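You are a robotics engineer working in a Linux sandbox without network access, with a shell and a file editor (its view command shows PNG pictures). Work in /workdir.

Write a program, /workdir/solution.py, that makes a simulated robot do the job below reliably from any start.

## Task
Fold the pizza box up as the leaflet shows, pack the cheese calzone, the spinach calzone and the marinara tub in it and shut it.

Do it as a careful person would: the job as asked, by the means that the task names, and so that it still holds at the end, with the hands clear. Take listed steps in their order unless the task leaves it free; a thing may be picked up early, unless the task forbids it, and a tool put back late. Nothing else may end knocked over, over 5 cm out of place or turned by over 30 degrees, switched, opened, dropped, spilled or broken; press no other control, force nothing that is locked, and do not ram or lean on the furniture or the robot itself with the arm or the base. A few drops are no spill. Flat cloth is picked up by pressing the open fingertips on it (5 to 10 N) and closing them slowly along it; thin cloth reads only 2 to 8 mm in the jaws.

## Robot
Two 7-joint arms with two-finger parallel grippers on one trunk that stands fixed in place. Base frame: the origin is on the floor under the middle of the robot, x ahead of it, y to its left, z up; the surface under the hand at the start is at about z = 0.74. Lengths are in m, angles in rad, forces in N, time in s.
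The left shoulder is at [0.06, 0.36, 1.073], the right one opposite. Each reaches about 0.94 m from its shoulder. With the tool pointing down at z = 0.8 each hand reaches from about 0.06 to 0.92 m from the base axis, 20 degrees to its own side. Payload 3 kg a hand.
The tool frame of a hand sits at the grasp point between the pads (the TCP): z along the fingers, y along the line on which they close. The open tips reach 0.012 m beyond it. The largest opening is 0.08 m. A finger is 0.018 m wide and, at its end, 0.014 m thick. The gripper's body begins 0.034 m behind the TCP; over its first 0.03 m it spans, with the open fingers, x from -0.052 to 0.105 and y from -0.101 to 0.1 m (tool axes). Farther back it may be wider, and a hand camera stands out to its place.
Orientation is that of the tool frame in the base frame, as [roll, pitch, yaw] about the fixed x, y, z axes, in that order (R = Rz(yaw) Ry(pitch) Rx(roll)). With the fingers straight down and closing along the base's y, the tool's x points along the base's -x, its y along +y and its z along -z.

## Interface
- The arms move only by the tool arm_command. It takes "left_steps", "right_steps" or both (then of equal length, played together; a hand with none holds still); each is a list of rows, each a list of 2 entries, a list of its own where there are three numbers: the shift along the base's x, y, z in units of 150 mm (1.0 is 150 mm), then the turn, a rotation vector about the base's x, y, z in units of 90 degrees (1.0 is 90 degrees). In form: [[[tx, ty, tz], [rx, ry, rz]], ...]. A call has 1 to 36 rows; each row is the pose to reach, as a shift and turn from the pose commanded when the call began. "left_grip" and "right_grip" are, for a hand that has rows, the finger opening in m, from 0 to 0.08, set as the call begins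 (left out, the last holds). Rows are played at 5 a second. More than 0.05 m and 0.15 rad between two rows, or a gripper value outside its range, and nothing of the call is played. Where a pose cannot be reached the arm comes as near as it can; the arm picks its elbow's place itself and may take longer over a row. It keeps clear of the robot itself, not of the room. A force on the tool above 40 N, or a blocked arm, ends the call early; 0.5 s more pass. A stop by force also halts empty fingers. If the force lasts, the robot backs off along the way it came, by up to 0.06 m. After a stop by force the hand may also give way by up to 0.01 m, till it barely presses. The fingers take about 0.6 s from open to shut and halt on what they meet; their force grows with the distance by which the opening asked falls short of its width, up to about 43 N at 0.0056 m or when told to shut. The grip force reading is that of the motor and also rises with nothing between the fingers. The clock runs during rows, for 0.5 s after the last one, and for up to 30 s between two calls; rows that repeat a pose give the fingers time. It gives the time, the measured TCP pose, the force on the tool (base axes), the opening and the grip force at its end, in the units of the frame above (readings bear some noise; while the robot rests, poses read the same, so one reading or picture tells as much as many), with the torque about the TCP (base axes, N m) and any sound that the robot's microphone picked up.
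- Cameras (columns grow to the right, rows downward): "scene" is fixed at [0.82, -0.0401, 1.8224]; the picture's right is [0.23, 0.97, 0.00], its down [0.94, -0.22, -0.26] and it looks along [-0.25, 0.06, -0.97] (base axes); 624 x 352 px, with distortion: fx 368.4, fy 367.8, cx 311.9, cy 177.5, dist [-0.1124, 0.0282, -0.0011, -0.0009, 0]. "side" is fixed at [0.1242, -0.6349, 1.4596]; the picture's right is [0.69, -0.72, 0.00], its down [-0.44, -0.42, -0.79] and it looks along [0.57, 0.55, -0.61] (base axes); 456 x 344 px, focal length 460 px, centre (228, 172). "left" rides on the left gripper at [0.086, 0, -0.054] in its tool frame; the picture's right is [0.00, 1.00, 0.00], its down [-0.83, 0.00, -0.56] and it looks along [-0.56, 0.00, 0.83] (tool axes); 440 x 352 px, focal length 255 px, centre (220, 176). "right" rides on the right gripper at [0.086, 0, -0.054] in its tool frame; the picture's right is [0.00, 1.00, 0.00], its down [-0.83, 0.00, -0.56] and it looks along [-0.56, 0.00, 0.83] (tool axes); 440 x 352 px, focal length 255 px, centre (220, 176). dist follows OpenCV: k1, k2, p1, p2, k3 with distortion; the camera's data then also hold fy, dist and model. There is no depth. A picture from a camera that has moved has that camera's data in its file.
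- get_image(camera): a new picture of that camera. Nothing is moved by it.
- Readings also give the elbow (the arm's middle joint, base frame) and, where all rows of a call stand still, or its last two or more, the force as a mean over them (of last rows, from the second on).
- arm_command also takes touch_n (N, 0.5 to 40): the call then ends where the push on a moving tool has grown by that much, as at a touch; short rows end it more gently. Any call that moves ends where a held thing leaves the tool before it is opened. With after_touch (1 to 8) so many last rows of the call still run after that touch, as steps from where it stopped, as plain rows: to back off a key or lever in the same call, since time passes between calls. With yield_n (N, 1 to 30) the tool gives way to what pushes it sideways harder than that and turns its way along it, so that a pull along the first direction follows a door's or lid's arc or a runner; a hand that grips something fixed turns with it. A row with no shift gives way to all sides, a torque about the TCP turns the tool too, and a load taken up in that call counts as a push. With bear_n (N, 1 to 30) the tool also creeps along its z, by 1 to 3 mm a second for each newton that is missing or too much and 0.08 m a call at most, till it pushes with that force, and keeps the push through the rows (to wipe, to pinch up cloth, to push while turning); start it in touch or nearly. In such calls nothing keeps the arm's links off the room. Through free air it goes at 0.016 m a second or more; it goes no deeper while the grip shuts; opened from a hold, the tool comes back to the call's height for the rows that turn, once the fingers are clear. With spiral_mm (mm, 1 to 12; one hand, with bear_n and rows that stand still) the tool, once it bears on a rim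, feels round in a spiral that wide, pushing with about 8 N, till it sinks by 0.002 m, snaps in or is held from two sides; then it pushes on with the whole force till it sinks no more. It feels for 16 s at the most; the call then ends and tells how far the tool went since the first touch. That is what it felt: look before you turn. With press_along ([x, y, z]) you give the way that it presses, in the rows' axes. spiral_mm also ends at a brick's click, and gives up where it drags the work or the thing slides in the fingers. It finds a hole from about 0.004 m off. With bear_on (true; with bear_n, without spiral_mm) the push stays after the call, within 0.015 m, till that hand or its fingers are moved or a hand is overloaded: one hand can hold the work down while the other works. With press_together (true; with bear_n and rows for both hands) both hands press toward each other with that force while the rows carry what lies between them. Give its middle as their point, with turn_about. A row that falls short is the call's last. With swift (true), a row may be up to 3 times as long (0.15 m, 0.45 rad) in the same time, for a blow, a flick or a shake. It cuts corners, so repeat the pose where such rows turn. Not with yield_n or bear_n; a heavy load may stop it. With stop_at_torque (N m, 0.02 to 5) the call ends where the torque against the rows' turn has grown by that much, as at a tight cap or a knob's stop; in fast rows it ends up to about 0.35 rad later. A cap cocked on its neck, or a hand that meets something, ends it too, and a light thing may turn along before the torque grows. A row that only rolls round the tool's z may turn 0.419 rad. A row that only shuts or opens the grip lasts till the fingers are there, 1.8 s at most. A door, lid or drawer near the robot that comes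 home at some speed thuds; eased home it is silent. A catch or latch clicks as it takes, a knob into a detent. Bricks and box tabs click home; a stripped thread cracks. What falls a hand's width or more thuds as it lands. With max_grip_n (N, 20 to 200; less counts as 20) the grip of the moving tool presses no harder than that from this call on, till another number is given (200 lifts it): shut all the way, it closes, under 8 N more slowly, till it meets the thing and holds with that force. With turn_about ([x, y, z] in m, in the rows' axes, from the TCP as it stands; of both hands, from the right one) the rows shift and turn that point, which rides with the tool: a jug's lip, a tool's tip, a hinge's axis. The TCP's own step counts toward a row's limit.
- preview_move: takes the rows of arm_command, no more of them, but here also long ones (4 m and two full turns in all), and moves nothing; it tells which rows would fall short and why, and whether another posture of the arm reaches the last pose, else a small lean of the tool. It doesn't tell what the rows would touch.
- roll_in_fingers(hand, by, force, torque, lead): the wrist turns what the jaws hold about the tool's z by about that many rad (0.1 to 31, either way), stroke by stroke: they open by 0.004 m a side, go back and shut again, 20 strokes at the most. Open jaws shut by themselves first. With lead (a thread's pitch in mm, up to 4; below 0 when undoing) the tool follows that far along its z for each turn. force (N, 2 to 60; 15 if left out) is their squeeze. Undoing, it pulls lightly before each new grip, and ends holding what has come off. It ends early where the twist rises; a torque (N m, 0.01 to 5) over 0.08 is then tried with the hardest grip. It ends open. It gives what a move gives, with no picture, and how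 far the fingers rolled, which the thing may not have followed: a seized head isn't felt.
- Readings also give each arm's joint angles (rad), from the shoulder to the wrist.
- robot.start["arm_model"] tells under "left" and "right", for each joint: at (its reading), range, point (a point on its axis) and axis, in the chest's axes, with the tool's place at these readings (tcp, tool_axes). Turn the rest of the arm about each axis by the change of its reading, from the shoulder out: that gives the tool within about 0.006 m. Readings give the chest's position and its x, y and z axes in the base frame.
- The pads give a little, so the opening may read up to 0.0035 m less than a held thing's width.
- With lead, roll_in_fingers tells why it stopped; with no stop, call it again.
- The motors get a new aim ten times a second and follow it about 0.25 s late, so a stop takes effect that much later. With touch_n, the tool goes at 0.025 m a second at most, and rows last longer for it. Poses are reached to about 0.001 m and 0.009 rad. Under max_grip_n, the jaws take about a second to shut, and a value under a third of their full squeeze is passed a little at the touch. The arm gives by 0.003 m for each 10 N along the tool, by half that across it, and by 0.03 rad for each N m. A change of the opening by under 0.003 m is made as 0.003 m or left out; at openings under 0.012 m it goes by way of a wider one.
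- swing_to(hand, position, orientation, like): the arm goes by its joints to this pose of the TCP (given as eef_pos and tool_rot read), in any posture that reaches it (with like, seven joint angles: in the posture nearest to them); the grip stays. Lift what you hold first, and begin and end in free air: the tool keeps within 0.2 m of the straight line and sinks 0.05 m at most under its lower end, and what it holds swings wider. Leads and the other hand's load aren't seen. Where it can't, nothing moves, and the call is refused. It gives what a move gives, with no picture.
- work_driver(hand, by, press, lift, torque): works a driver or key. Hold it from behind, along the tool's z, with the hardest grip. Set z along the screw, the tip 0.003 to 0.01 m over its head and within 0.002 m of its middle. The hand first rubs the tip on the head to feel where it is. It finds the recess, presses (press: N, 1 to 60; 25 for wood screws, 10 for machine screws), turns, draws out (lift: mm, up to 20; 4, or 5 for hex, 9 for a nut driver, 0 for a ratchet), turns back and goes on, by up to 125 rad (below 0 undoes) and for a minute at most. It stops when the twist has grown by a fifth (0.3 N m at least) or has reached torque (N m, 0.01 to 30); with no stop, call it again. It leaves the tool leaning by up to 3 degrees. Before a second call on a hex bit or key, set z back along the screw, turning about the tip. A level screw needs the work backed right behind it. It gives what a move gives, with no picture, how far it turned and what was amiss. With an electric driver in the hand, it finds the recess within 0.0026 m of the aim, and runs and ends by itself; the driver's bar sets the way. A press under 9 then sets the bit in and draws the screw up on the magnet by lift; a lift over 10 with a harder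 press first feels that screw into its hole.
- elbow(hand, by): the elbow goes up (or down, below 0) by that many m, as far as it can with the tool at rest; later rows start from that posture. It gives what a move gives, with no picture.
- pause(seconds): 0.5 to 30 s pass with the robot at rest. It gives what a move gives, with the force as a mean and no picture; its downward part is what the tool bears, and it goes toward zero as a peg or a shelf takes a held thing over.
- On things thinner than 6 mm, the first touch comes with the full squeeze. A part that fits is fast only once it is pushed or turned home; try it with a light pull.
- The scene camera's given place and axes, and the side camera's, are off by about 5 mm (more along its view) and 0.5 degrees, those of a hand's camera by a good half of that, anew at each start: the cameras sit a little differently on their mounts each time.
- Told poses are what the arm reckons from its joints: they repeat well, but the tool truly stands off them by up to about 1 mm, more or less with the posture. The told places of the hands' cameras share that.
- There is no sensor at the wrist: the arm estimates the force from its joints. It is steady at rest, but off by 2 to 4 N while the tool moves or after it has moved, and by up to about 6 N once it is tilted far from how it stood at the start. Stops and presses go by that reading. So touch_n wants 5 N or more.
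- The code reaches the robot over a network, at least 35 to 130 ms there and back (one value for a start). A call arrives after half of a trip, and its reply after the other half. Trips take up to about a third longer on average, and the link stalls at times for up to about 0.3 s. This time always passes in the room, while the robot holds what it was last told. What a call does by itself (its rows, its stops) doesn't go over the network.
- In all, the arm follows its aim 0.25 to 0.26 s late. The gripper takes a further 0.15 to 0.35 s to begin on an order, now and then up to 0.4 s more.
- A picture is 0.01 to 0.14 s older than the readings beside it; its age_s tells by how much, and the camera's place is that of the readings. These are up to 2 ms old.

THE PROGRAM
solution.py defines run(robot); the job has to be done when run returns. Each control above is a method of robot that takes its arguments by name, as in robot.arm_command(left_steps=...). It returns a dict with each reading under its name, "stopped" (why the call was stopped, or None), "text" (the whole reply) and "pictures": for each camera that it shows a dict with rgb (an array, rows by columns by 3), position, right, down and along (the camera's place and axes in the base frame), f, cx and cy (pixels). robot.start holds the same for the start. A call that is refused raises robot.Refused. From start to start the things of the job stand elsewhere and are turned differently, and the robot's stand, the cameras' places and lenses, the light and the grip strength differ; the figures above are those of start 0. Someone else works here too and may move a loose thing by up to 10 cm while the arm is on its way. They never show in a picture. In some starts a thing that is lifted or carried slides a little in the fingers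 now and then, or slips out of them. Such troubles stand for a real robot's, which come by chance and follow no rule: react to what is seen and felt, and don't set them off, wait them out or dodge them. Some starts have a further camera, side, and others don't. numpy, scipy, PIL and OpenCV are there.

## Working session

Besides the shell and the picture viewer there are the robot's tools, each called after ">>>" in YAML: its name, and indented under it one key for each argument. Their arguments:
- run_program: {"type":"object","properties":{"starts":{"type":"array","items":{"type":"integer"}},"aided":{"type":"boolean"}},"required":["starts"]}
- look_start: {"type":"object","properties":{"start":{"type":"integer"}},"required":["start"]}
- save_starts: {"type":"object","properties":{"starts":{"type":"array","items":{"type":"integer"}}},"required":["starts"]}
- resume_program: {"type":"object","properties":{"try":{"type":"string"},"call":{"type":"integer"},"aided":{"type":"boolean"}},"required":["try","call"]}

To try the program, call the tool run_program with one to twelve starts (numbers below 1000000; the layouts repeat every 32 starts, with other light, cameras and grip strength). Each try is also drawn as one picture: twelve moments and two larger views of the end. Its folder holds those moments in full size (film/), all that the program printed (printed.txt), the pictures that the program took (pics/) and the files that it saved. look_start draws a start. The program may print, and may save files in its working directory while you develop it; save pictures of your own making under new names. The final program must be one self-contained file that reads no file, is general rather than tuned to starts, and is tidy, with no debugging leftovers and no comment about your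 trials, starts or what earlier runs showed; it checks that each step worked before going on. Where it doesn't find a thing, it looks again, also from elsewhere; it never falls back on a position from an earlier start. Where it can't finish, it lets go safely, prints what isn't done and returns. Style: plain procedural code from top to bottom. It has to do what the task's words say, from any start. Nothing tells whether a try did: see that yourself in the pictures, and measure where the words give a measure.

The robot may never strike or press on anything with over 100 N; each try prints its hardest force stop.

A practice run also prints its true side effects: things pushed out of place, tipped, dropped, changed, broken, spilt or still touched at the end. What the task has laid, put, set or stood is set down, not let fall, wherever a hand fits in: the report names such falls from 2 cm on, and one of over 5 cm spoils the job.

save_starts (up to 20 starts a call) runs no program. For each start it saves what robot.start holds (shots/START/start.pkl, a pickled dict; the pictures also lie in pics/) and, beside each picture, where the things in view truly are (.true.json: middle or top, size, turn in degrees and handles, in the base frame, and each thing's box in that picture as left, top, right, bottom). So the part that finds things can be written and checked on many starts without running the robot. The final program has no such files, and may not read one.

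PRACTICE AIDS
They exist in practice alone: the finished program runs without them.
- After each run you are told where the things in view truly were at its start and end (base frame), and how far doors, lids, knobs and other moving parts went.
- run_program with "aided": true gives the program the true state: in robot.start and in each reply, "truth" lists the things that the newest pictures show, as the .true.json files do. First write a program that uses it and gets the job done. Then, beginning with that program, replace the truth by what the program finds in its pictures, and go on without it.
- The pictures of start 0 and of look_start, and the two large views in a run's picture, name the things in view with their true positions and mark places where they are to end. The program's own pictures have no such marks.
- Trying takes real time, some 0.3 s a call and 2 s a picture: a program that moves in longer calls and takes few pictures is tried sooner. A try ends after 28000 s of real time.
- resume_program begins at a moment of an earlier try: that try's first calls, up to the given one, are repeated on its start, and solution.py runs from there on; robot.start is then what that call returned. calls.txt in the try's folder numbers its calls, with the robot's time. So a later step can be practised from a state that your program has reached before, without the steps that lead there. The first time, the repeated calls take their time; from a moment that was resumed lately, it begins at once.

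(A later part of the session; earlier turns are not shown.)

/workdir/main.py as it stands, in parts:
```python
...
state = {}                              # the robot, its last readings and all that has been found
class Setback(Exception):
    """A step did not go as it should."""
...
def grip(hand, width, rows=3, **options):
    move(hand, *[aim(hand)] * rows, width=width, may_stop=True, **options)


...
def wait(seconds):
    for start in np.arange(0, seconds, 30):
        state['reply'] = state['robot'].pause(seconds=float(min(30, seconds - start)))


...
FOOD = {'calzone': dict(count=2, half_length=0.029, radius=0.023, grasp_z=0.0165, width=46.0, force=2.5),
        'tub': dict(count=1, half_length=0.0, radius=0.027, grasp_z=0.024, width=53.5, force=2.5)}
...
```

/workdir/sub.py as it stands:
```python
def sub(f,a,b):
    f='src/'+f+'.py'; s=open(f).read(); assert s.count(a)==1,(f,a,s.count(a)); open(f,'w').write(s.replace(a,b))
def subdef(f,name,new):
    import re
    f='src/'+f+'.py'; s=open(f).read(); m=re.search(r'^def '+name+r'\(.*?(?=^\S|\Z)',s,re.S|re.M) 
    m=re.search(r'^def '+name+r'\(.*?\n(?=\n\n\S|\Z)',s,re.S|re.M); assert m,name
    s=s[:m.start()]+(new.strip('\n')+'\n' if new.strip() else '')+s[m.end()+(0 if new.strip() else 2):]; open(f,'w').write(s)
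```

```bash
cd /workdir && cat src/e_food.py
```

```text
# ---------------------------------------------------------------- handling the food

SLOTS = [('calzone', -36, -26, 90), ('calzone', 36, -26, -90), ('tub', 0, 50, None)]    # kind, X, Y, yaw in the box


def middle_line(item):
    return item['at'] + np.outer((-1, 0, 1), cos_sin(item['yaw'])) * FOOD[item['kind']]['half_length']


def others(item):
    return [other for other in state['food'] if other is not item]


def gap_between(item, other):
    apart = np.linalg.norm(middle_line(item)[:, None] - middle_line(other), axis=2).min()
    return apart - FOOD[item['kind']]['radius'] - FOOD[other['kind']]['radius']


def heights_around(item):
    """A plan of how high everything but this piece of food stands."""
    heights = np.zeros(PLAN.shape[:2], np.float32)
    for other in others(item):
        ends = cells_of(middle_line(other)).tolist()
        cv2.line(heights, ends[0], ends[2], 0.032, round(2 * FOOD[other['kind']]['radius'] / CELL))
    return np.maximum.reduce([heights, box_heights(state['box']), state['leaflet']])


def hand_points(width):
    """Points (m, tool frame) on the parts of the open hand that could touch something."""
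    fingers = [(x, side * (width / 2 + y), z) for side in (-1, 1) for x in (-9, 9)
               for y, z in ((0, 12), (14, 12), (18, -10), (26, -34))]
    body = [(x, y, z) for x in (-30, 0, 30) for y in range(-100, 101, 10) for z in (-34, -90)]
    fittings = [(x, y, -38) for x in (-52, 55, 80, 105) for y in (-20, 0, 20)]
    return np.array(fingers + body + fittings) / 1000


def within_reach(hand, pose):
    return np.linalg.norm(backed(pose, 207)[0] - shoulder(hand)) < 0.795


def grasps_of(item, upright):
    """The clear ways to take a piece of food, as (hand, pose, opening), the plainest first."""
    kind, heights = FOOD[item['kind']], heights_around(item)
    tight, roomy = grown(heights, 0.004), grown(heights, 0.014)
    ground = vec(*item['at'], TABLE_Z + 0.0055 * (value_at(box_heights(state['box']), item['at']) > 0))
    twists = range(-90, 90, 15) if item['kind'] == 'tub' else [0] if upright else (0, -15, 15, -30, 30)
    tilts = [(0, 0)] if upright else itertools.product((0, 10, -10, 20, 30, 38), (0, -6, 6))
    found = []
    for (pitch, roll), twist, flip, width in itertools.product(tilts, twists, (0, 180), (78, kind['width'] + 12)):
        axes = yawed(item['yaw'] + twist + flip) @ DOWN @ turn((0, 1, 0), pitch) @ turn((1, 0, 0), roll)
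        points = hand_points(width) @ axes.T
        place = ground + (0, 0, max(kind['grasp_z'], 0.003 - points[:, 2].min()))
        points += place
        if (points[:, 2] - TABLE_Z - value_at(tight, points)).min() < 0.002 or (twist and item['kind'] != 'tub' and width < 78):
            continue
        cramped = (points[:, 2] - TABLE_Z - value_at(roomy, points)).min() < 0.002
        cost = abs(pitch) / 15 + abs(roll) / 3 + 2 * cramped + (width < 78) + 0.1 * axes[0, 0]
        cost += abs(twist) / (8 if item['kind'] == 'calzone' else 900)
        found += [(cost + 3 * (hand == 'right'), hand, (place, axes), width) for hand in HANDS
                  if within_reach(hand, (place, axes))]
    return [each[1:] for each in sorted(found, key=lambda each: each[0])]


def carry_path(grasp, goal, spin, height):
    """From a grasp up by height (mm), over to the goal while turning by spin, and down to it."""
    across = [(grasp[0] + part * (goal - grasp[0]), yawed(part * spin) @ grasp[1])
              for part in sweep(0, 1, min(0.34, 45 / (abs(spin) + 1)))]
    return [grasp] + [raised(pose, height) for pose in [grasp] + across] + [across[-1]]


def spare_room():
    """A plan of how far each cell is from the table's borders and from where the box and the hands will work."""
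    x, y = PLAN[..., 0], PLAN[..., 1]
    taken = sum(box_heights(box) for box in box_path(state['box'] if is_tray() else edge_place()))
    free = on_table(0.012) & (y > 0.13) & ((y > 0.18) | (x > state['edge'] + 0.09)) & (grown(taken, 0.014) == 0)
    inside, outside = (cv2.distanceTransform(mask.astype(np.uint8), cv2.DIST_L2, 5) for mask in (free, ~free))
    return (inside - outside) * CELL


def astray(item, room):
    """By how much (m) a piece of food lies in the way, or too far off for the upright left hand."""
    in_the_way = FOOD[item['kind']]['radius'] - value_at(room, middle_line(item)).min()
    return max(in_the_way, np.linalg.norm(item['at'] - shoulder('left')[:2]) - 0.77)


def plan_aside(item):
    """How to take a piece of food to a free spot near the left hand: (hand, opening, path, its new place), or None."""
    room, spots = spare_room(), []
    for x, y, spin in itertools.product(np.arange(0.5, 0.83, 0.015), np.arange(0.0, 0.4, 0.015), range(-90, 91, 30)):
        goal = dict(item, at=vec(x, y), yaw=item['yaw'] + spin)
        gap, off = min(gap_between(goal, other) for other in others(item)), astray(goal, room)
        way = np.linalg.norm(goal['at'] - item['at'])
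        palm = y - 0.105 * abs(cos_sin(goal['yaw'])[0]) * (item['kind'] == 'calzone')     # it has to clear the tray
        if gap > 0.025 and off < max(0, astray(item, room) - 0.03) and (spin or way > 0.02):
            cost = 400 * max(off + 0.008, 0) + 100 * max(0.045 - gap, 0) + 60 * max(0.125 - palm, 0)
            spots.append((cost + way + abs(spin) / 200 - 4 * min(y, 0.28), spin, goal))
    spots.sort(key=lambda spot: spot[0])
    for hand, grasp, width in grasps_of(item, upright=False)[:60]:
        if not can_follow(hand, [raised(grasp, 75), grasp]):
            continue
        paths = ((carry_path(grasp, vec(*goal['at'], grasp[0][2]), spin, 66 if is_tray() else 38), goal)
                 for _, spin, goal in spots)
        for path, goal in itertools.islice((each for each in paths if within_reach(hand, each[0][-1])), 15):
            if can_follow(hand, path):
                return hand, width, path, goal
    return None


def plan_packing(item, slot):
    """How to take a piece of food to its slot in the box, in the form that plan_aside gives."""
    kind, x, y, yaw = slot
    place = box_point((x, y, max(FOOD[kind]['grasp_z'] * 1000 + 3.5, 22)))
    for hand, grasp, width in grasps_of(item, upright=True):
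        if yaw is None:
            spin = wrap(2 * (state['box'][2] - np.degrees(np.arctan2(grasp[1][1, 1], grasp[1][0, 1])))) / 2
            spins = spin, spin - np.copysign(180, spin)
        else:
            spin = wrap(state['box'][2] + yaw - item['yaw'])
            spins = spin, spin - np.copysign(360, spin)
        for spin in spins:
            path = carry_path(grasp, place, spin, 66)
            if abs(spin) < 200 and can_follow(hand, path):
                return hand, width, path, dict(item, at=place[:2], yaw=item['yaw'] + spin)
    return None


def holds_food(hand):
    return state['reply'][hand + '_finger_force'] > 1.0 and opening(hand) > 30


def squeeze(hand, kind):
    """Close on food in small steps, just hard enough to lift it."""
    width = FOOD[kind]['width'] - 1.6
    grip(hand, width + 11, rows=1, max_grip_n=20)
    for _ in range(8):
        grip(hand, width + 5, rows=1)
        grip(hand, width, rows=1)
        wait(0.5)
        force = state['reply'][hand + '_finger_force']
        if force >= FOOD[kind]['force']:
            return
        width -= 0.7 if force > 0.5 else 1.4
    raise Setback(f'the {kind} is not in the fingers')


def hover_over(item, plan):
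    """Go above a piece of food and look, till it is seen to lie where the plan takes it. Returns that plan."""
    for looks in range(5):
        planned = plan(item)
        if planned is None:
            raise Setback(f"the {item['kind']} cannot be reached")
        hand, width, path, _ = planned
        hover = raised(path[0], 75)
        if looks and np.linalg.norm(hover[0] - aim(hand)[0]) < 0.015 and np.linalg.norm(
                rotation_between(hover[1], aim(hand)[1])) < 0.3:
            return planned
        park(OTHER[hand])
        travel(hand, (vec(min(hover[0][0], 0.72), hover[0][1], TABLE_Z + 0.22), hover[1]), then=path[0])
        move(hand, raised(hover, 50), hover, width=78)
        seen = [each for each in find_food(snap(hand)) if each['kind'] == item['kind']
                and np.linalg.norm(each['at'] - item['at']) < 0.04]
        if not seen:
            raise Setback(f"the {item['kind']} is no longer where it was")
        item.update(seen[0])
    raise Setback(f"the {item['kind']} does not stay in its place")


def bring(hand, kind, pose, **options):
    """Take held food to a pose, going on if it has only shifted in the fingers. Returns whether it touched something."""
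    for _ in range(4):
        stopped = move(hand, pose, may_stop=True, **options)
        if not holds_food(hand):
            raise Setback(f'the {kind} has slipped out')
        if not stopped or 'left the tool' not in state['reply']['stopped']:
            return stopped
    raise Setback(f'the {kind} keeps shifting in the fingers')


def carry(item, plan):
    """Pick up a piece of food, take it where the plan says and set it down."""
    kind = item['kind']
    hand, width, path, goal = hover_over(item, plan)
    move(hand, raised(path[0], 75), raised(path[0], 30), width=width)
    if move(hand, path[0], touch_n=7) and aim(hand)[0][2] > path[0][0][2] + 0.003:
        raise Setback(f'the fingers met something at the {kind}')
    move(hand, path[0])
    squeeze(hand, kind)
    state['load'] = hand
    for pose in [raised(path[0], 8)] + path[1:-1]:
        if bring(hand, kind, pose, step=0.03) or np.linalg.norm(aim(hand)[0] - pose[0]) > 0.004:
            raise Setback(f'the {kind} was held up on its way')
    if bring(hand, kind, path[-1], touch_n=7) and aim(hand)[0][2] > path[-1][0][2] + 0.012:
        for pose in path[-2:0:-1]:
            bring(hand, kind, pose, step=0.03)
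        raise Setback(f'the {kind} met something on its way down')
    grip(hand, opening(hand) + 6, max_grip_n=200)
    state['load'] = None
    item.update(goal)
    move(hand, raised(path[-1], 90))


def clear_work_place():
    """Move aside all food that lies in the way or too far off, and see that it has got there."""
    for _ in range(8):
        room = spare_room()
        waiting = [item for item in state['food'] if astray(item, room) > 0.004]
        if not waiting:
            return
        waiting.sort(key=lambda item: -item['at'][1])
        carry(next((item for item in waiting if plan_aside(item)), waiting[0]), plan_aside)
        if len(waiting) == 1:
            find_all_food()
    raise Setback('food still lies in the way')


def place_in_box(item):
    """Where a piece of food lies in the box's frame (mm), and its yaw there."""
    x, y, yaw = state['box']
    return (vec(*item['at'], 0) - (x, y, 0)) @ yawed(yaw) * 1000, wrap(item['yaw'] - yaw)


def fills(item, slot):
    kind, x, y, yaw = slot
    at, turned = place_in_box(item)
    return item['kind'] == kind and np.abs(at[:2] - (x, y)).max() < 14 and (
        yaw is None or abs(wrap(2 * (turned - yaw))) < 40)


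def pack(slot):
    """Lay a piece of food in its slot and see that it lies there."""
    for _ in range(4):
        if any(fills(item, slot) for item in state['food']):
            return
        loose = [item for item in state['food']
                 if item['kind'] == slot[0] and not any(fills(item, other) for other in SLOTS)]
        item = min(loose, key=lambda item: np.linalg.norm(place_in_box(item)[0]))
        if plan_packing(item, slot) is None:
            carry(item, plan_aside)
        else:
            carry(item, lambda item: plan_packing(item, slot))
        find_all_food(locate_box('left'))
    raise Setback(f'the {slot[0]} is not in its place in the box')
```

```bash
cd /workdir && cat src/a_base.py && cat build.sh
```

```text
"""Fold a pizza box from its flat blank, pack two calzones and a tub of sauce in it and shut it.

A pose is a pair (position, axes) in the base frame, in metres. Places on the box are given in
millimetres in the box's own frame: its origin lies under the middle of the box's floor, Y points
to the front wall and Z up. Angles are in degrees.
"""
import itertools

import cv2
import numpy as np
from scipy.spatial.transform import Rotation

HANDS = ('left', 'right')
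OTHER = {'left': 'right', 'right': 'left'}
SIDE_OF = {'left': -1, 'right': 1}      # the side of the box (sign of X) on which each hand works
NAME_OF = {-1: 'right', 1: 'left'}      # those sides as seen from the front of the box
TABLE_Z = 0.74
DOWN = np.diag([-1.0, 1.0, -1.0])       # fingers down, camera toward the robot
CAMERA_AT = np.array([0.086, 0.0, -0.054])
CAMERA_TILT = 34.0
SET_TIME = 35                           # seconds for which a fold is held so that its crease sets
TRIES = 3

state = {}                              # the robot, its last readings and all that has been found


class Setback(Exception):
    """A step did not go as it should."""


# ---------------------------------------------------------------- geometry

def vec(*values):
    return np.array(values, float)


def unit(v):
    return np.asarray(v, float) / np.linalg.norm(v)


def cos_sin(angle):
    return np.cos(np.radians(angle)), np.sin(np.radians(angle))


def turn(axis, angle):
    """Rotation matrix about an axis."""
    x, y, z = unit(axis)
    c, s = cos_sin(angle)
    cross = np.array([[0, -z, y], [z, 0, -x], [-y, x, 0]])
    return np.eye(3) + s * cross + (1 - c) * cross @ cross


def yawed(angle):
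    return turn((0, 0, 1), angle)


def wrap(angle):
    return (angle + 180) % 360 - 180


def rotation_between(start, end):
    return Rotation.from_matrix(end @ start.T).as_rotvec()


def roll_pitch_yaw(axes):
    yaw = np.arctan2(axes[1, 0], axes[0, 0])
    rest = yawed(-np.degrees(yaw)) @ axes
    return [float(np.arctan2(-rest[1, 2], rest[1, 1])), float(np.arctan2(-rest[2, 0], rest[0, 0])), float(yaw)]


def tool_axes(fingers, closing):
    """Tool axes with the fingers pointing one way and closing along another."""
    z = unit(fingers)
    y = unit(closing - z * np.dot(closing, z))
    return np.column_stack([np.cross(y, z), y, z])


def leaning(lean, camera):
    """Fingers down and closing along X; the camera is toward Y (1) or -Y (-1), the hand leans that way."""
    c, s = cos_sin(lean)
    return tool_axes((0, -camera * s, -c), vec(camera, 0, 0))


def box_point(point):
    x, y, yaw = state['box']
    return vec(x, y, TABLE_Z) + yawed(yaw) @ np.asarray(point, float) / 1000


def on_box(point, axes):
    return box_point(point), yawed(state['box'][2]) @ axes


def turned_about(pose, point, axis, angle):
    """The pose turned about a line that is given in the box's frame."""
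    centre, rotation = box_point(point), turn(yawed(state['box'][2]) @ axis, angle)
    return centre + rotation @ (pose[0] - centre), rotation @ pose[1]


def raised(pose, mm):
    return pose[0] + vec(0, 0, mm / 1000), pose[1]


def backed(pose, mm):
    return pose[0] - pose[1][:, 2] * mm / 1000, pose[1]


def sweep(start, end, step):
    """Values from just after start to end, no farther apart than step."""
    count = int(np.ceil(np.max(np.abs(np.subtract(end, start))) / step))
    return np.linspace(start, end, max(count, 1) + 1)[1:]


# ---------------------------------------------------------------- arm kinematics

def arm_at(hand, joints):
    """Tool pose, and a point and the axis of each joint, for these joint angles."""
    start = state['robot'].start
    model = start['arm_model'][hand]
    place, axes = np.array(start['chest position']), np.array(start['chest axes']).T
    points, directions = [], []
    for angle, zero, point, axis in zip(joints, model['at'], np.array(model['point']), model['axis']):
        points.append(place + axes @ point)
        directions.append(axes @ unit(axis))
        axes = axes @ turn(axis, np.degrees(angle - zero))
        place = points[-1] - axes @ point
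    tool = place + axes @ model['tcp'], axes @ np.array(model['tool_axes']).T
    return tool, np.array(points), np.array(directions)


def shoulder(hand):
    return arm_at(hand, np.zeros(7))[1][0]


def solve_arm(hand, pose, joints):
    """Joint angles for a pose, found from the given ones, and their least room to a limit (rad).

    The room is below zero where the pose is missed."""
    low, high = np.array(state['robot'].start['arm_model'][hand]['range']).T
    for _ in range(80):
        tool, points, directions = arm_at(hand, joints)
        miss = np.r_[pose[0] - tool[0], 0.3 * rotation_between(tool[1], pose[1])]
        jacobian = np.vstack([np.cross(directions, tool[0] - points).T, 0.3 * directions.T])
        inverse = jacobian.T @ np.linalg.inv(jacobian @ jacobian.T + 1e-4 * np.eye(6))
        change = inverse @ miss
        change *= min(1, 0.3 / (np.abs(change).max() + 1e-9))
        off_middle = (2 * joints - low - high) / (high - low)
        change -= (np.eye(7) - inverse @ jacobian) @ (0.1 * off_middle ** 3)
        joints, before = np.clip(joints + change, low, high), joints
        if np.abs(joints - before).max() < 3e-3:
            break
    if np.linalg.norm(miss) > 0.002:
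        return joints, -np.linalg.norm(miss)
    return joints, np.minimum(joints - low, high - joints).min()


def posture(hand, pose):
    """The elbow-up posture that reaches a pose best, as solve_arm gives it."""
    seeds = [vec(0.2, 0.1, 0.1, 2.0, 0.0, 1.1, roll) for roll in (-2.8, -0.8, 1.2)]
    return max((solve_arm(hand, pose, seed) for seed in seeds), key=lambda found: found[1])


def can_follow(hand, poses):
    """Whether the arm can pass through the poses with room to spare in every joint."""
    joints, room = posture(hand, poses[0])
    for pose in poses[1:]:
        if room < 0.12:
            break
        joints, room = solve_arm(hand, pose, joints)
    return room >= 0.12


# ---------------------------------------------------------------- moving

def measured(hand):
    reply = state['reply']
    return np.array(reply[hand + '_eef_pos']), Rotation.from_euler('xyz', reply[hand + '_tool_rot']).as_matrix()


def aim(hand):
    return state['aim'][hand]


def opening(hand):
    return state['reply'][hand + '_opening'] * 1000


def rows_through(paths, step, twist):
    """Split the hands' paths into equally many poses, at most step (m) and twist (rad) apart."""
    rows = {hand: [] for hand in paths}
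    last = {hand: aim(hand) for hand in paths}
    for index in range(max(len(path) for path in paths.values())):
        goal = {hand: path[min(index, len(path) - 1)] for hand, path in paths.items()}
        moves = {hand: (goal[hand][0] - last[hand][0], rotation_between(last[hand][1], goal[hand][1]))
                 for hand in paths}
        longest = max(max(np.linalg.norm(shift) / step, np.linalg.norm(spin) / twist) for shift, spin in moves.values())
        for hand, (shift, spin) in moves.items():
            for part in sweep(0, 1, 1 / max(longest, 1)):
                axes = Rotation.from_rotvec(part * spin).as_matrix() @ last[hand][1]
                rows[hand].append((last[hand][0] + part * shift, axes))
        last = goal
    return rows


def play(paths, step=0.04, twist=0.14, may_stop=False, **options):
    """Take one hand or both through their poses. Returns whether the move was stopped on its way."""
    rows = rows_through(paths, step, twist)
    for first in range(0, len(next(iter(rows.values()))), 36):
        for hand in paths:
            place, axes = aim(hand)
            options[hand + '_steps'] = [
                [((row[0] - place) / 0.15).tolist(), (rotation_between(axes, row[1]) / (np.pi / 2)).tolist()]
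                for row in rows[hand][first:first + 36]]
        reply = state['reply'] = state['robot'].arm_command(**options)
        state['clicks'] += sum(line.count('click') for line in reply['text'].splitlines() if line.startswith('heard'))
        short = [hand for hand in paths if hand + ' hand out of reach' in reply['text']]
        for hand in HANDS:
            if reply['stopped'] or hand in short:
                state['aim'][hand] = measured(hand)
            elif hand in paths:
                state['aim'][hand] = rows[hand][first:first + 36][-1]
        if reply['stopped']:
            if may_stop or 'touch_n' in options:
                return True
            raise Setback(reply['stopped'])
        if short and not may_stop:
            raise Setback(f'the {short[0]} hand fell short')
    return False


def move(hand, *poses, width=None, **options):
    """Take one hand through poses; width is the opening (mm) to set on the way."""
    if width is not None:
        options[hand + '_grip'] = width / 1000
    return play({hand: list(poses)}, **options)


def grip(hand, width, rows=3, **options):
    move(hand, *[aim(hand)] * rows, width=width, may_stop=True, **options)


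def pinch(hand, what, thickness=3):
    """Shut the fingers on card and make sure that it is between them."""
    grip(hand, 0, rows=4)
    still_pinched(hand, what, thickness)


def still_pinched(hand, what, thickness=3):
    if not 0.5 * thickness < opening(hand) < thickness + 3:
        raise Setback(f'the {what} is not in the fingers')


def lift_off(hand, mm):
    """Rise from a press, during which the arm has crept on from its aim, and take the aim anew."""
    move(hand, raised(aim(hand), mm), may_stop=True)
    state['aim'][hand] = measured(hand)


def wait(seconds):
    for start in np.arange(0, seconds, 30):
        state['reply'] = state['robot'].pause(seconds=float(min(30, seconds - start)))


def travel(hand, pose, then=None):
    """Swing through free air to a pose, rising first if the hand is low; the posture suits the pose that comes then."""
    low = (TABLE_Z + 0.18 - aim(hand)[0][2]) * 1000
    if low > 5:
        move(hand, raised(aim(hand), low), may_stop=True)
    joints, _ = solve_arm(hand, pose, posture(hand, then or pose)[0])
    goal = dict(hand=hand, position=pose[0].tolist(), orientation=roll_pitch_yaw(pose[1]), like=joints.tolist())
    try:
        reply = state['reply'] = state['robot'].swing_to(**goal)
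    except state['robot'].Refused:
        move(hand, raised(aim(hand), 20), may_stop=True)
        reply = state['reply'] = state['robot'].swing_to(**goal)
    for each in HANDS if reply['stopped'] else [hand]:
        state['aim'][each] = measured(each)
    if reply['stopped']:
        raise Setback(reply['stopped'])


def park(hand):
    """Put a hand out of the way, high and to its own side."""
    place = vec(0.42, 0.5, 1.05) if hand == 'left' else vec(0.42, -0.6, 1.05)
    if np.linalg.norm(aim(hand)[0] - place) > 0.02:
        travel(hand, (place, yawed(60 * SIDE_OF[hand]) @ DOWN))

#!/bin/bash
# ./build.sh            -> final solution.py
# ./build.sh dev 'USE_TRUTH=1;RESUME=("036_start27",5);LAST=9'
cd /workdir; cat src/[a-c]_*.py src/d_look.py src/[e-g]_*.py > main.py
if [ "$1" = dev ]; then (cat main.py; echo "USE_TRUTH=0;EXP=None;PROBE=();PROBECAM='left';RESUME=None;LAST=99;$2"; cat src/dev.py) > solution.py; else cp main.py solution.py; fi
python3 solution.py; wc -l main.py
```

```bash
cd /workdir && cat src/g_run.py && cat src/dev.py && sed -n 1,30p src/c_table.py
```

```text
# ---------------------------------------------------------------- the job

def withdraw():
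    """Set down what is carried, let go of the box and take both hands out of the way."""
    hand, state['load'] = state['load'], None
    if hand and holds_food(hand):
        move(hand, raised(aim(hand), (TABLE_Z + 0.02 - aim(hand)[0][2]) * 1000), touch_n=7)
    for hand in HANDS:
        grip(hand, min(80, opening(hand) + (20 if opening(hand) > 1 else 0)), max_grip_n=200)
    for hand in HANDS:
        if aim(hand)[0][2] < TABLE_Z + 0.22:
            move(hand, backed(aim(hand), 80), may_stop=True)
    for hand in HANDS * 2:
        try:
            park(hand)
        except (Setback, state['robot'].Refused) as trouble:
            print(f'The {hand} hand is not yet out of the way: {trouble}')


def attempt(action, look_again=None, tries=TRIES):
    """Do an action; after a setback let go, look again and repeat it. Returns whether it got done."""
    for count in range(tries):
        try:
            if count and look_again:
                look_again()
            action()
            return True
        except (Setback, state['robot'].Refused) as trouble:
            print(f'Setback: {trouble}')
            withdraw()
    return False


def fold(action, hand, results, also=None, slack=14):
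    """Make a fold and see that it stays. results gives the angles at which the creases should then rest,
    to within slack; also gives those of other creases that move along."""
    def look():
        locate_box(hand, results)

    def unfinished():
        return [name for name, angle in results.items() if state['folds'][name] < angle - slack]

    def fold_and_look():
        if unfinished():
            action()
            state['folds'].update(results)
        state['folds'].update(also or {})
        look()
        if unfinished():
            raise Setback(f'the {unfinished()[0]} has not stayed folded')

    return attempt(fold_and_look, look)


def wings_are_in():
    return state['folds']['back wall'] > 78 and state['folds']['back wall'] + state['folds']['lid'] > 135


def lower_lid():
    """Bring the lid down till its wings are inside the tray, and see that they hold it there."""
    if not wings_are_in():
        tuck_wings()
        state['folds'].update({'back wall': 90, 'lid': 58})
        look_at_lid()
    if not wings_are_in():
        raise Setback('the wings have not stayed in the tray')


def shut_lid():
    """Tuck in the flap and see that the lid stays down, which it only does with the flap inside."""
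    def is_shut():
        return wings_are_in() and state['folds']['back wall'] + state['folds']['lid'] > 175

    lower_lid()
    if not is_shut():
        tuck_flap()
        look_at_lid()
    if not is_shut():
        raise Setback('the lid has not stayed shut')


def job():
    """The steps of the job in their order, each as what it does and a function that tells whether it got done."""
    def look_at_table():
        find_all_food(locate_box('left'))

    def ears(hand):
        return lambda: fold(lambda: fold_ears(hand), hand, {ear_name(SIDE_OF[hand], end): 54 for end in (-1, 1)})

    def packing(slot):
        return lambda: attempt(lambda: pack(slot), look_at_table, 6)

    tray = {'wall top': 89, 'inner wall': 90, **both('front ear', 90), **both('back ear', 55)}
    return [
        ('find the blank and the food', lambda: attempt(survey)),
        ('move the food out of the way', lambda: attempt(clear_work_place, look_at_table, 8)),
        ('fold up the right side', lambda: fold(fold_right_side, 'left', {'right side': 57})),
        ('fold up the left side', lambda: fold(fold_left_side, 'right', {'left side': 57})),
        ('fold in the left ears', ears('right')),
        ('fold in the right ears', ears('left')),
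        ('fold up the front wall', lambda: fold(raise_front_wall, 'left', {'front wall': 55}, {
            'wall top': 6, 'inner wall': 2, **both('front ear', 66), **both('side', 55)}, 6)),
        ('roll the front wall over', lambda: fold(roll_front_wall, 'left', {'front wall': 90, **both('side', 89)}, tray)),
        ('raise the back wall and fold the flap', lambda: fold(
            raise_lid, 'left', {'back wall': 35, 'lid flap': 60}, both('back ear', 84))),
        ('fold in the wings', lambda: fold(fold_wings, 'left', both('lid wing', 55))),
        ('find the food again', lambda: attempt(look_at_table)),
        ('pack the first calzone', packing(SLOTS[0])),
        ('pack the second calzone', packing(SLOTS[1])),
        ('pack the marinara tub', packing(SLOTS[2])),
        ('tuck the wings into the box', lambda: attempt(lower_lid, look_at_lid)),
        ('tuck the flap in and shut the lid', lambda: attempt(shut_lid, look_at_lid)),
    ]


def run(robot):
    state.update(robot=robot, reply=robot.start, clicks=0, load=None, mount={hand: np.zeros(6) for hand in HANDS},
                 folds={panel[0]: 0 for panel in PANELS[1:]})
    state['aim'] = {hand: measured(hand) for hand in HANDS}
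    steps = job()
    for index, (_, step) in enumerate(steps):
        if not step():
            print('Not done: ' + '; '.join(what for what, _ in steps[index:]) + '.')
            return
    withdraw()
    print('The box is folded, packed and shut.')


# ================= DEV OVERLAY =================
import pickle, os, time, traceback, inspect
np.set_printoptions(precision=1, suppress=True, linewidth=200)
DEV = dict(n=0, T={}, looks=0)
def log(*a): print(*a, file=open('log.txt', 'a'))
def fmt(v): return '(' + ' '.join('%.1f' % x for x in v) + ')'
class Spy:
    def __init__(s, r): s.r = r; s.start = r.start; s.Refused = r.Refused
    def __getattr__(s, name):
        def call(**kw):
            where = [f.function + ':' + str(f.lineno) for f in inspect.stack(0)[1:9] if f.function not in ('play', 'move', 'grip', 'wait', '<lambda>', '<listcomp>', 'call')][:2]
            try: r = getattr(s.r, name)(**kw)
            except s.r.Refused as e:
                DEV['n'] += 1; log(f"[{DEV['n']}] REFUSED {name} {where} {e}"); raise
            DEV['n'] += 1
            if name == 'get_image':
                DEV['now'] = {t['name']: t for t in r.get('truth', [])}; DEV['T'].update(DEV['now'])
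            else:
                DEV['last'] = r
            extra = [l for l in r['text'].split('\n') if l and not l.startswith(('t:', 'left_', 'right_', 'chest', 'stops so far', 'left joints', 'right joints'))]
            if name in ('arm_command', 'swing_to'):
                x, y, yaw = state.get('box', (0, 0, 0)); Q = yawed(yaw); out = []
                for h in HANDS:
                    if h + '_steps' in kw or kw.get('hand') == h or np.linalg.norm(r[h + '_contact_force']) > 6:
                        out.append(f"{h[0].upper()}{fmt((np.array(r[h + '_eef_pos']) - (x, y, TABLE_Z)) @ Q * 1000)} F{fmt(np.array(r[h + '_contact_force']) @ Q)} op{r[h + '_opening'] * 1000:.1f}/{r[h + '_finger_force']}")
                log(f"[{DEV['n']}]", '<'.join(where), 'SW' if name == 'swing_to' else '', *out, *[e[:130] for e in extra if name != 'swing_to' or r['stopped']])
            if name == 'arm_command' and any(w.split(':')[0] in PROBE for w in where[:1]): probe()
            return r
        return call
def probe():
    r = state['robot'].get_image(camera=PROBECAM); f = {k[10:]: t['now'] for k, t in DEV['now'].items() if 'now' in t}; t = tbox(); b = state['box']
    old = DEV.setdefault('probed', {}); log('   ->', {k: v for k, v in f.items() if abs(v - old.get(k, 0)) > 0.9}, fmt((*((np.subtract(t[:2], b[:2])) @ yawed(b[2])[:2, :2] * 1000), wrap(t[2] - b[2]))))
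    old.update({k: v for k, v in f.items() if abs(v - old.get(k, 0)) > 0.9})
def tbox():
    b = DEV['T'].get('pizza box'); return b and (*(np.array(b['centre'][:2]) + 0.0018 * yawed(b['yaw'])[:2, 1]), wrap(b['yaw'] + 180))
def tfolds(): return {k[10:]: t['now'] for k, t in DEV['T'].items() if 'now' in t and k.startswith('pizza box ')}
_snap, _accept, _gather, _fit_box, _print = snap, accept_box, gather_food, fit_box, print
def snap(hand):
    p = _snap(hand); DEV['looks'] += 1; p['id'] = DEV['looks']
    os.makedirs('looks', exist_ok=True)
    q = {k: v for k, v in p.items() if k not in ('rgb', 'pale', 'free')}
    q.update(rgb=p['rgb'].astype(np.uint8), tool=measured(hand), width=opening(hand), T=dict(DEV['T']), now=list(DEV.get('now', [])), step=DEV.get('step'), call=DEV['n'],
             by=[f.function for f in inspect.stack(0)[1:6]], state={k: pickle.loads(pickle.dumps(state.get(k))) for k in ('box', 'folds', 'mount', 'edge', 'end', 'food')})
    pickle.dump(q, open(f"looks/{p['id']:03d}.pkl", 'wb')); return p
def fit_box(pictures, measure, span, spin, shape=None):
    pickle.dump(dict(ids=[p['id'] for p in pictures], measure=dict(measure), span=span, spin=spin), open(f"looks/{pictures[-1]['id']:03d}.fit", 'wb'))
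    g, sh = _fit_box(pictures, measure, span, spin, shape); t, f = tbox(), tfolds()
    log(f"FIT {[p['id'] for p in pictures]} share {sh:.2f} at {fmt((g['x'], g['y'], g['yaw']))}", 'err ' + fmt((g['x'] - t[0] * 1000, g['y'] - t[1] * 1000, wrap(g['yaw'] - t[2]))) if t else '',
        {m: (round(float(g[m])), f.get(m)) for m in measure}, 'TRUE', {k: v for k, v in f.items() if abs(v - state['folds'][k]) > 4 and k not in measure})
    if USE_TRUTH and t and span < 200 and 'edge' in state:
        g.update({m: f.get(m, g[m]) for m in measure}, x=t[0] * 1000, y=t[1] * 1000, yaw=t[2]); sh = 1
    return g, sh
def gather_food(pictures):
    ok = _gather(pictures); out = []
    for it in state['food']:
        c = [t for k, t in DEV['T'].items() if it['kind'] in k]
        out.append(it['kind'][0] + fmt(it['at'] * 1000) + f"{it['yaw']:.0f}" + ('e' + fmt(min(((it['at'] - t['centre'][:2]) * 1000 for t in c), key=np.linalg.norm)) if c else ''))
    if pictures: log('FOOD', [p['id'] for p in pictures], ok, *out)
    return ok
def print(*a, **k):
    if 'file' not in k: log('PRINT', *a)
    _print(*a, **k)
def run(robot):
    spy = Spy(robot)
    state.update(robot=spy, reply=robot.start, clicks=0, load=None, mount={hand: np.zeros(6) for hand in HANDS}, folds={panel[0]: 0 for panel in PANELS[1:]})
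    state['aim'] = {hand: measured(hand) for hand in HANDS}
    first = 0
    if RESUME:
        RESUME[0] = RESUME[0] if isinstance(RESUME[0], str) else min(RESUME[0], key=lambda d: abs(pickle.load(open(f'/workdir/runs/{d}/step{RESUME[1]:02d}.pkl', 'rb'))['t'] - robot.start['t']))
        saved = pickle.load(open(f'/workdir/runs/{RESUME[0]}/step{RESUME[1]:02d}.pkl', 'rb')); first = RESUME[2] if len(RESUME) > 2 else RESUME[1]
        spy.start = saved.pop('start'); DEV['n'] = saved.pop('n'); saved.pop('t', 0); state.update(saved)
    steps = job()
    try:
        if EXP: exec(open('/workdir/' + EXP).read(), globals())
        for index, (what, step) in enumerate(steps):
            if index < first: continue
            if index > LAST: return
            wait(0.5); DEV['step'] = index
            pickle.dump({**{k: v for k, v in state.items() if k not in ('robot', 'reply')}, 'n': DEV['n'], 't': state['reply']['t'], 'start': {k: v for k, v in spy.start.items() if k != 'pictures'}}, open(f'step{index:02d}.pkl', 'wb'))
            log(f"==== STEP {index} call {DEV['n']} t={state['reply']['t']} cpu={time.process_time():.0f}: {what}", f"edge {state['edge']:.4f} end {state['end']:.3f} mount {state['mount']}" if index == 1 else '')
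            if not step():
                print('Not done: ' + what); return
        withdraw(); print('The box is folded, packed and shut.')
    except Exception:
        log(traceback.format_exc()); raise

# ---------------------------------------------------------------- seeing the table and the food

CELL = 0.002
PLAN = np.dstack(np.meshgrid(np.arange(0.3, 1.06, CELL), np.arange(-0.56, 0.62, CELL), indexing='ij'))
FOOD = {'calzone': dict(count=2, half_length=0.029, radius=0.023, grasp_z=0.0165, width=46.0, force=2.5),
        'tub': dict(count=1, half_length=0.0, radius=0.027, grasp_z=0.024, width=53.5, force=2.5)}


def plan_view(picture, height):
    """The picture laid out on a level plane above the table, white-balanced, and the cells that it shows."""
    pixels = project(picture, np.dstack([PLAN, np.full(PLAN.shape[:2], TABLE_Z + height)]))
    colour, seen = sample(picture['rgb'], pixels) + 4, sample(picture['free'], pixels) > 0.99
    tint = colour[seen] / colour[seen].mean(axis=1, keepdims=True)
    greyest = np.ptp(tint, axis=1) <= np.percentile(np.ptp(tint, axis=1), 50)
    return colour / np.median(tint[greyest], axis=0), seen


def on_table(margin=0.0):
    return (PLAN[..., 0] > state['edge'] + margin) & (PLAN[..., 1] < state['end'] - margin)


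def table_borders(picture):
    """The x of the table's near edge and the y of its left end, from a picture taken above its left part."""
    colour, seen = plan_view(picture, 0)
    grey = seen & (np.ptp(colour, axis=2) < 0.2 * colour.mean(axis=2))
    table = grey & (colour.min(axis=2) < 1.5 * np.percentile(colour.min(axis=2)[grey], 40))
    beyond = seen & ~grey

    def border(table, beyond, places):
```

```bash
cd /workdir && cat exp.py; cat sub.py; ls runs | tail -12
```

```text
state['aim']={h:measured(h) for h in HANDS}
home=aim('left')
def ff(): return state['reply']['left_finger_force']
V=[(20,5,1),(20,3.2,6),(20,12,6),(200,3.2,6),(200,12,6),(20,5,6)]
w=44.3; out={v:[] for v in V}; rng=np.random.default_rng(1); last=None
for k in range(240):
    v=V[rng.integers(len(V))]; s=(-1)**k
    move('left',(home[0]+home[1][:,1]*0.0007*s,yawed(1*s)@home[1]),width=w+17,may_stop=True,max_grip_n=v[0])
    grip('left',w+v[1],rows=1); grip('left',w,rows=v[2]); f0=ff(); S=bool(state['reply']['stopped']); o=opening('left'); wait(0.6); f=ff()
    ev=max(f0,f)>10
    out[v].append(('E%.0f'%max(f0,f) if ev else 'S' if S else '%.0f'%f))
    if ev and f<2.5: w-=1.0
    elif f<1: w-=0.6
    elif f<2.5: w-=0.3
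    elif 7<f<10: w+=0.3
    if w<27: break
for v in V: log('XX',v,len(out[v]),' '.join(out[v]))
log('XX',k,w)
LAST=-1
def sub(f,a,b):
    f='src/'+f+'.py'; s=open(f).read(); assert s.count(a)==1,(f,a,s.count(a)); open(f,'w').write(s.replace(a,b))
def subdef(f,name,new):
    import re
    f='src/'+f+'.py'; s=open(f).read(); m=re.search(r'^def '+name+r'\(.*?(?=^\S|\Z)',s,re.S|re.M) 
    m=re.search(r'^def '+name+r'\(.*?\n(?=\n\n\S|\Z)',s,re.S|re.M); assert m,name
    s=s[:m.start()]+(new.strip('\n')+'\n' if new.strip() else '')+s[m.end()+(0 if new.strip() else 2):]; open(f,'w').write(s)
060_start15
060_start16
060_start38
060_start44
060_start56
060_start7
061_start56
062_start38
063_start38
064_start38
065_start38
066_start38
```

```bash
cd /workdir && cat > p.py <<'EOF'
from sub import *
subdef('e_food','squeeze','''
def squeeze(hand, kind):
    """Close on food a little tighter each time, till it is held just hard enough to be lifted."""
    width = FOOD[kind]['width']
    for _ in range(8):
        grip(hand, width + 11, rows=1, max_grip_n=20)
        grip(hand, width + 3.2, rows=1)
        grip(hand, width, rows=6)
        at_once = state['reply'][hand + '_finger_force']
        wait(0.5)
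        force = min(at_once, state['reply'][hand + '_finger_force'])
        if force >= 2.2:
            return
        width -= 0.7 if force > 0.5 else 1.4
    raise Setback(f'the {kind} is not in the fingers')
''')
sub('e_food','''        item.update(seen[0])
    raise''','''        if looks and np.linalg.norm(seen[0]['at'] - item['at']) < 0.005:
            return planned
        item.update(seen[0])
    raise''')
sub('c_table',"grasp_z=0.0165, width=46.0, force=2.5)","grasp_z=0.0165, width=44.3)")
sub('c_table',"grasp_z=0.024, width=53.5, force=2.5)","grasp_z=0.024, width=51.9)")
sub('e_food',"(78, kind['width'] + 12)","(78, kind['width'] + 13.6)")
EOF
PYTHONPATH=. python3 p.py && grep -n "\['width'\]\|'force'" src/*.py; ./build.sh dev ''
```

```text
src/e_food.py:50:    for (pitch, roll), twist, flip, width in itertools.product(tilts, twists, (0, 180), (78, kind['width'] + 13.6)):
src/e_food.py:134:    width = FOOD[kind]['width']
1630 main.py
```

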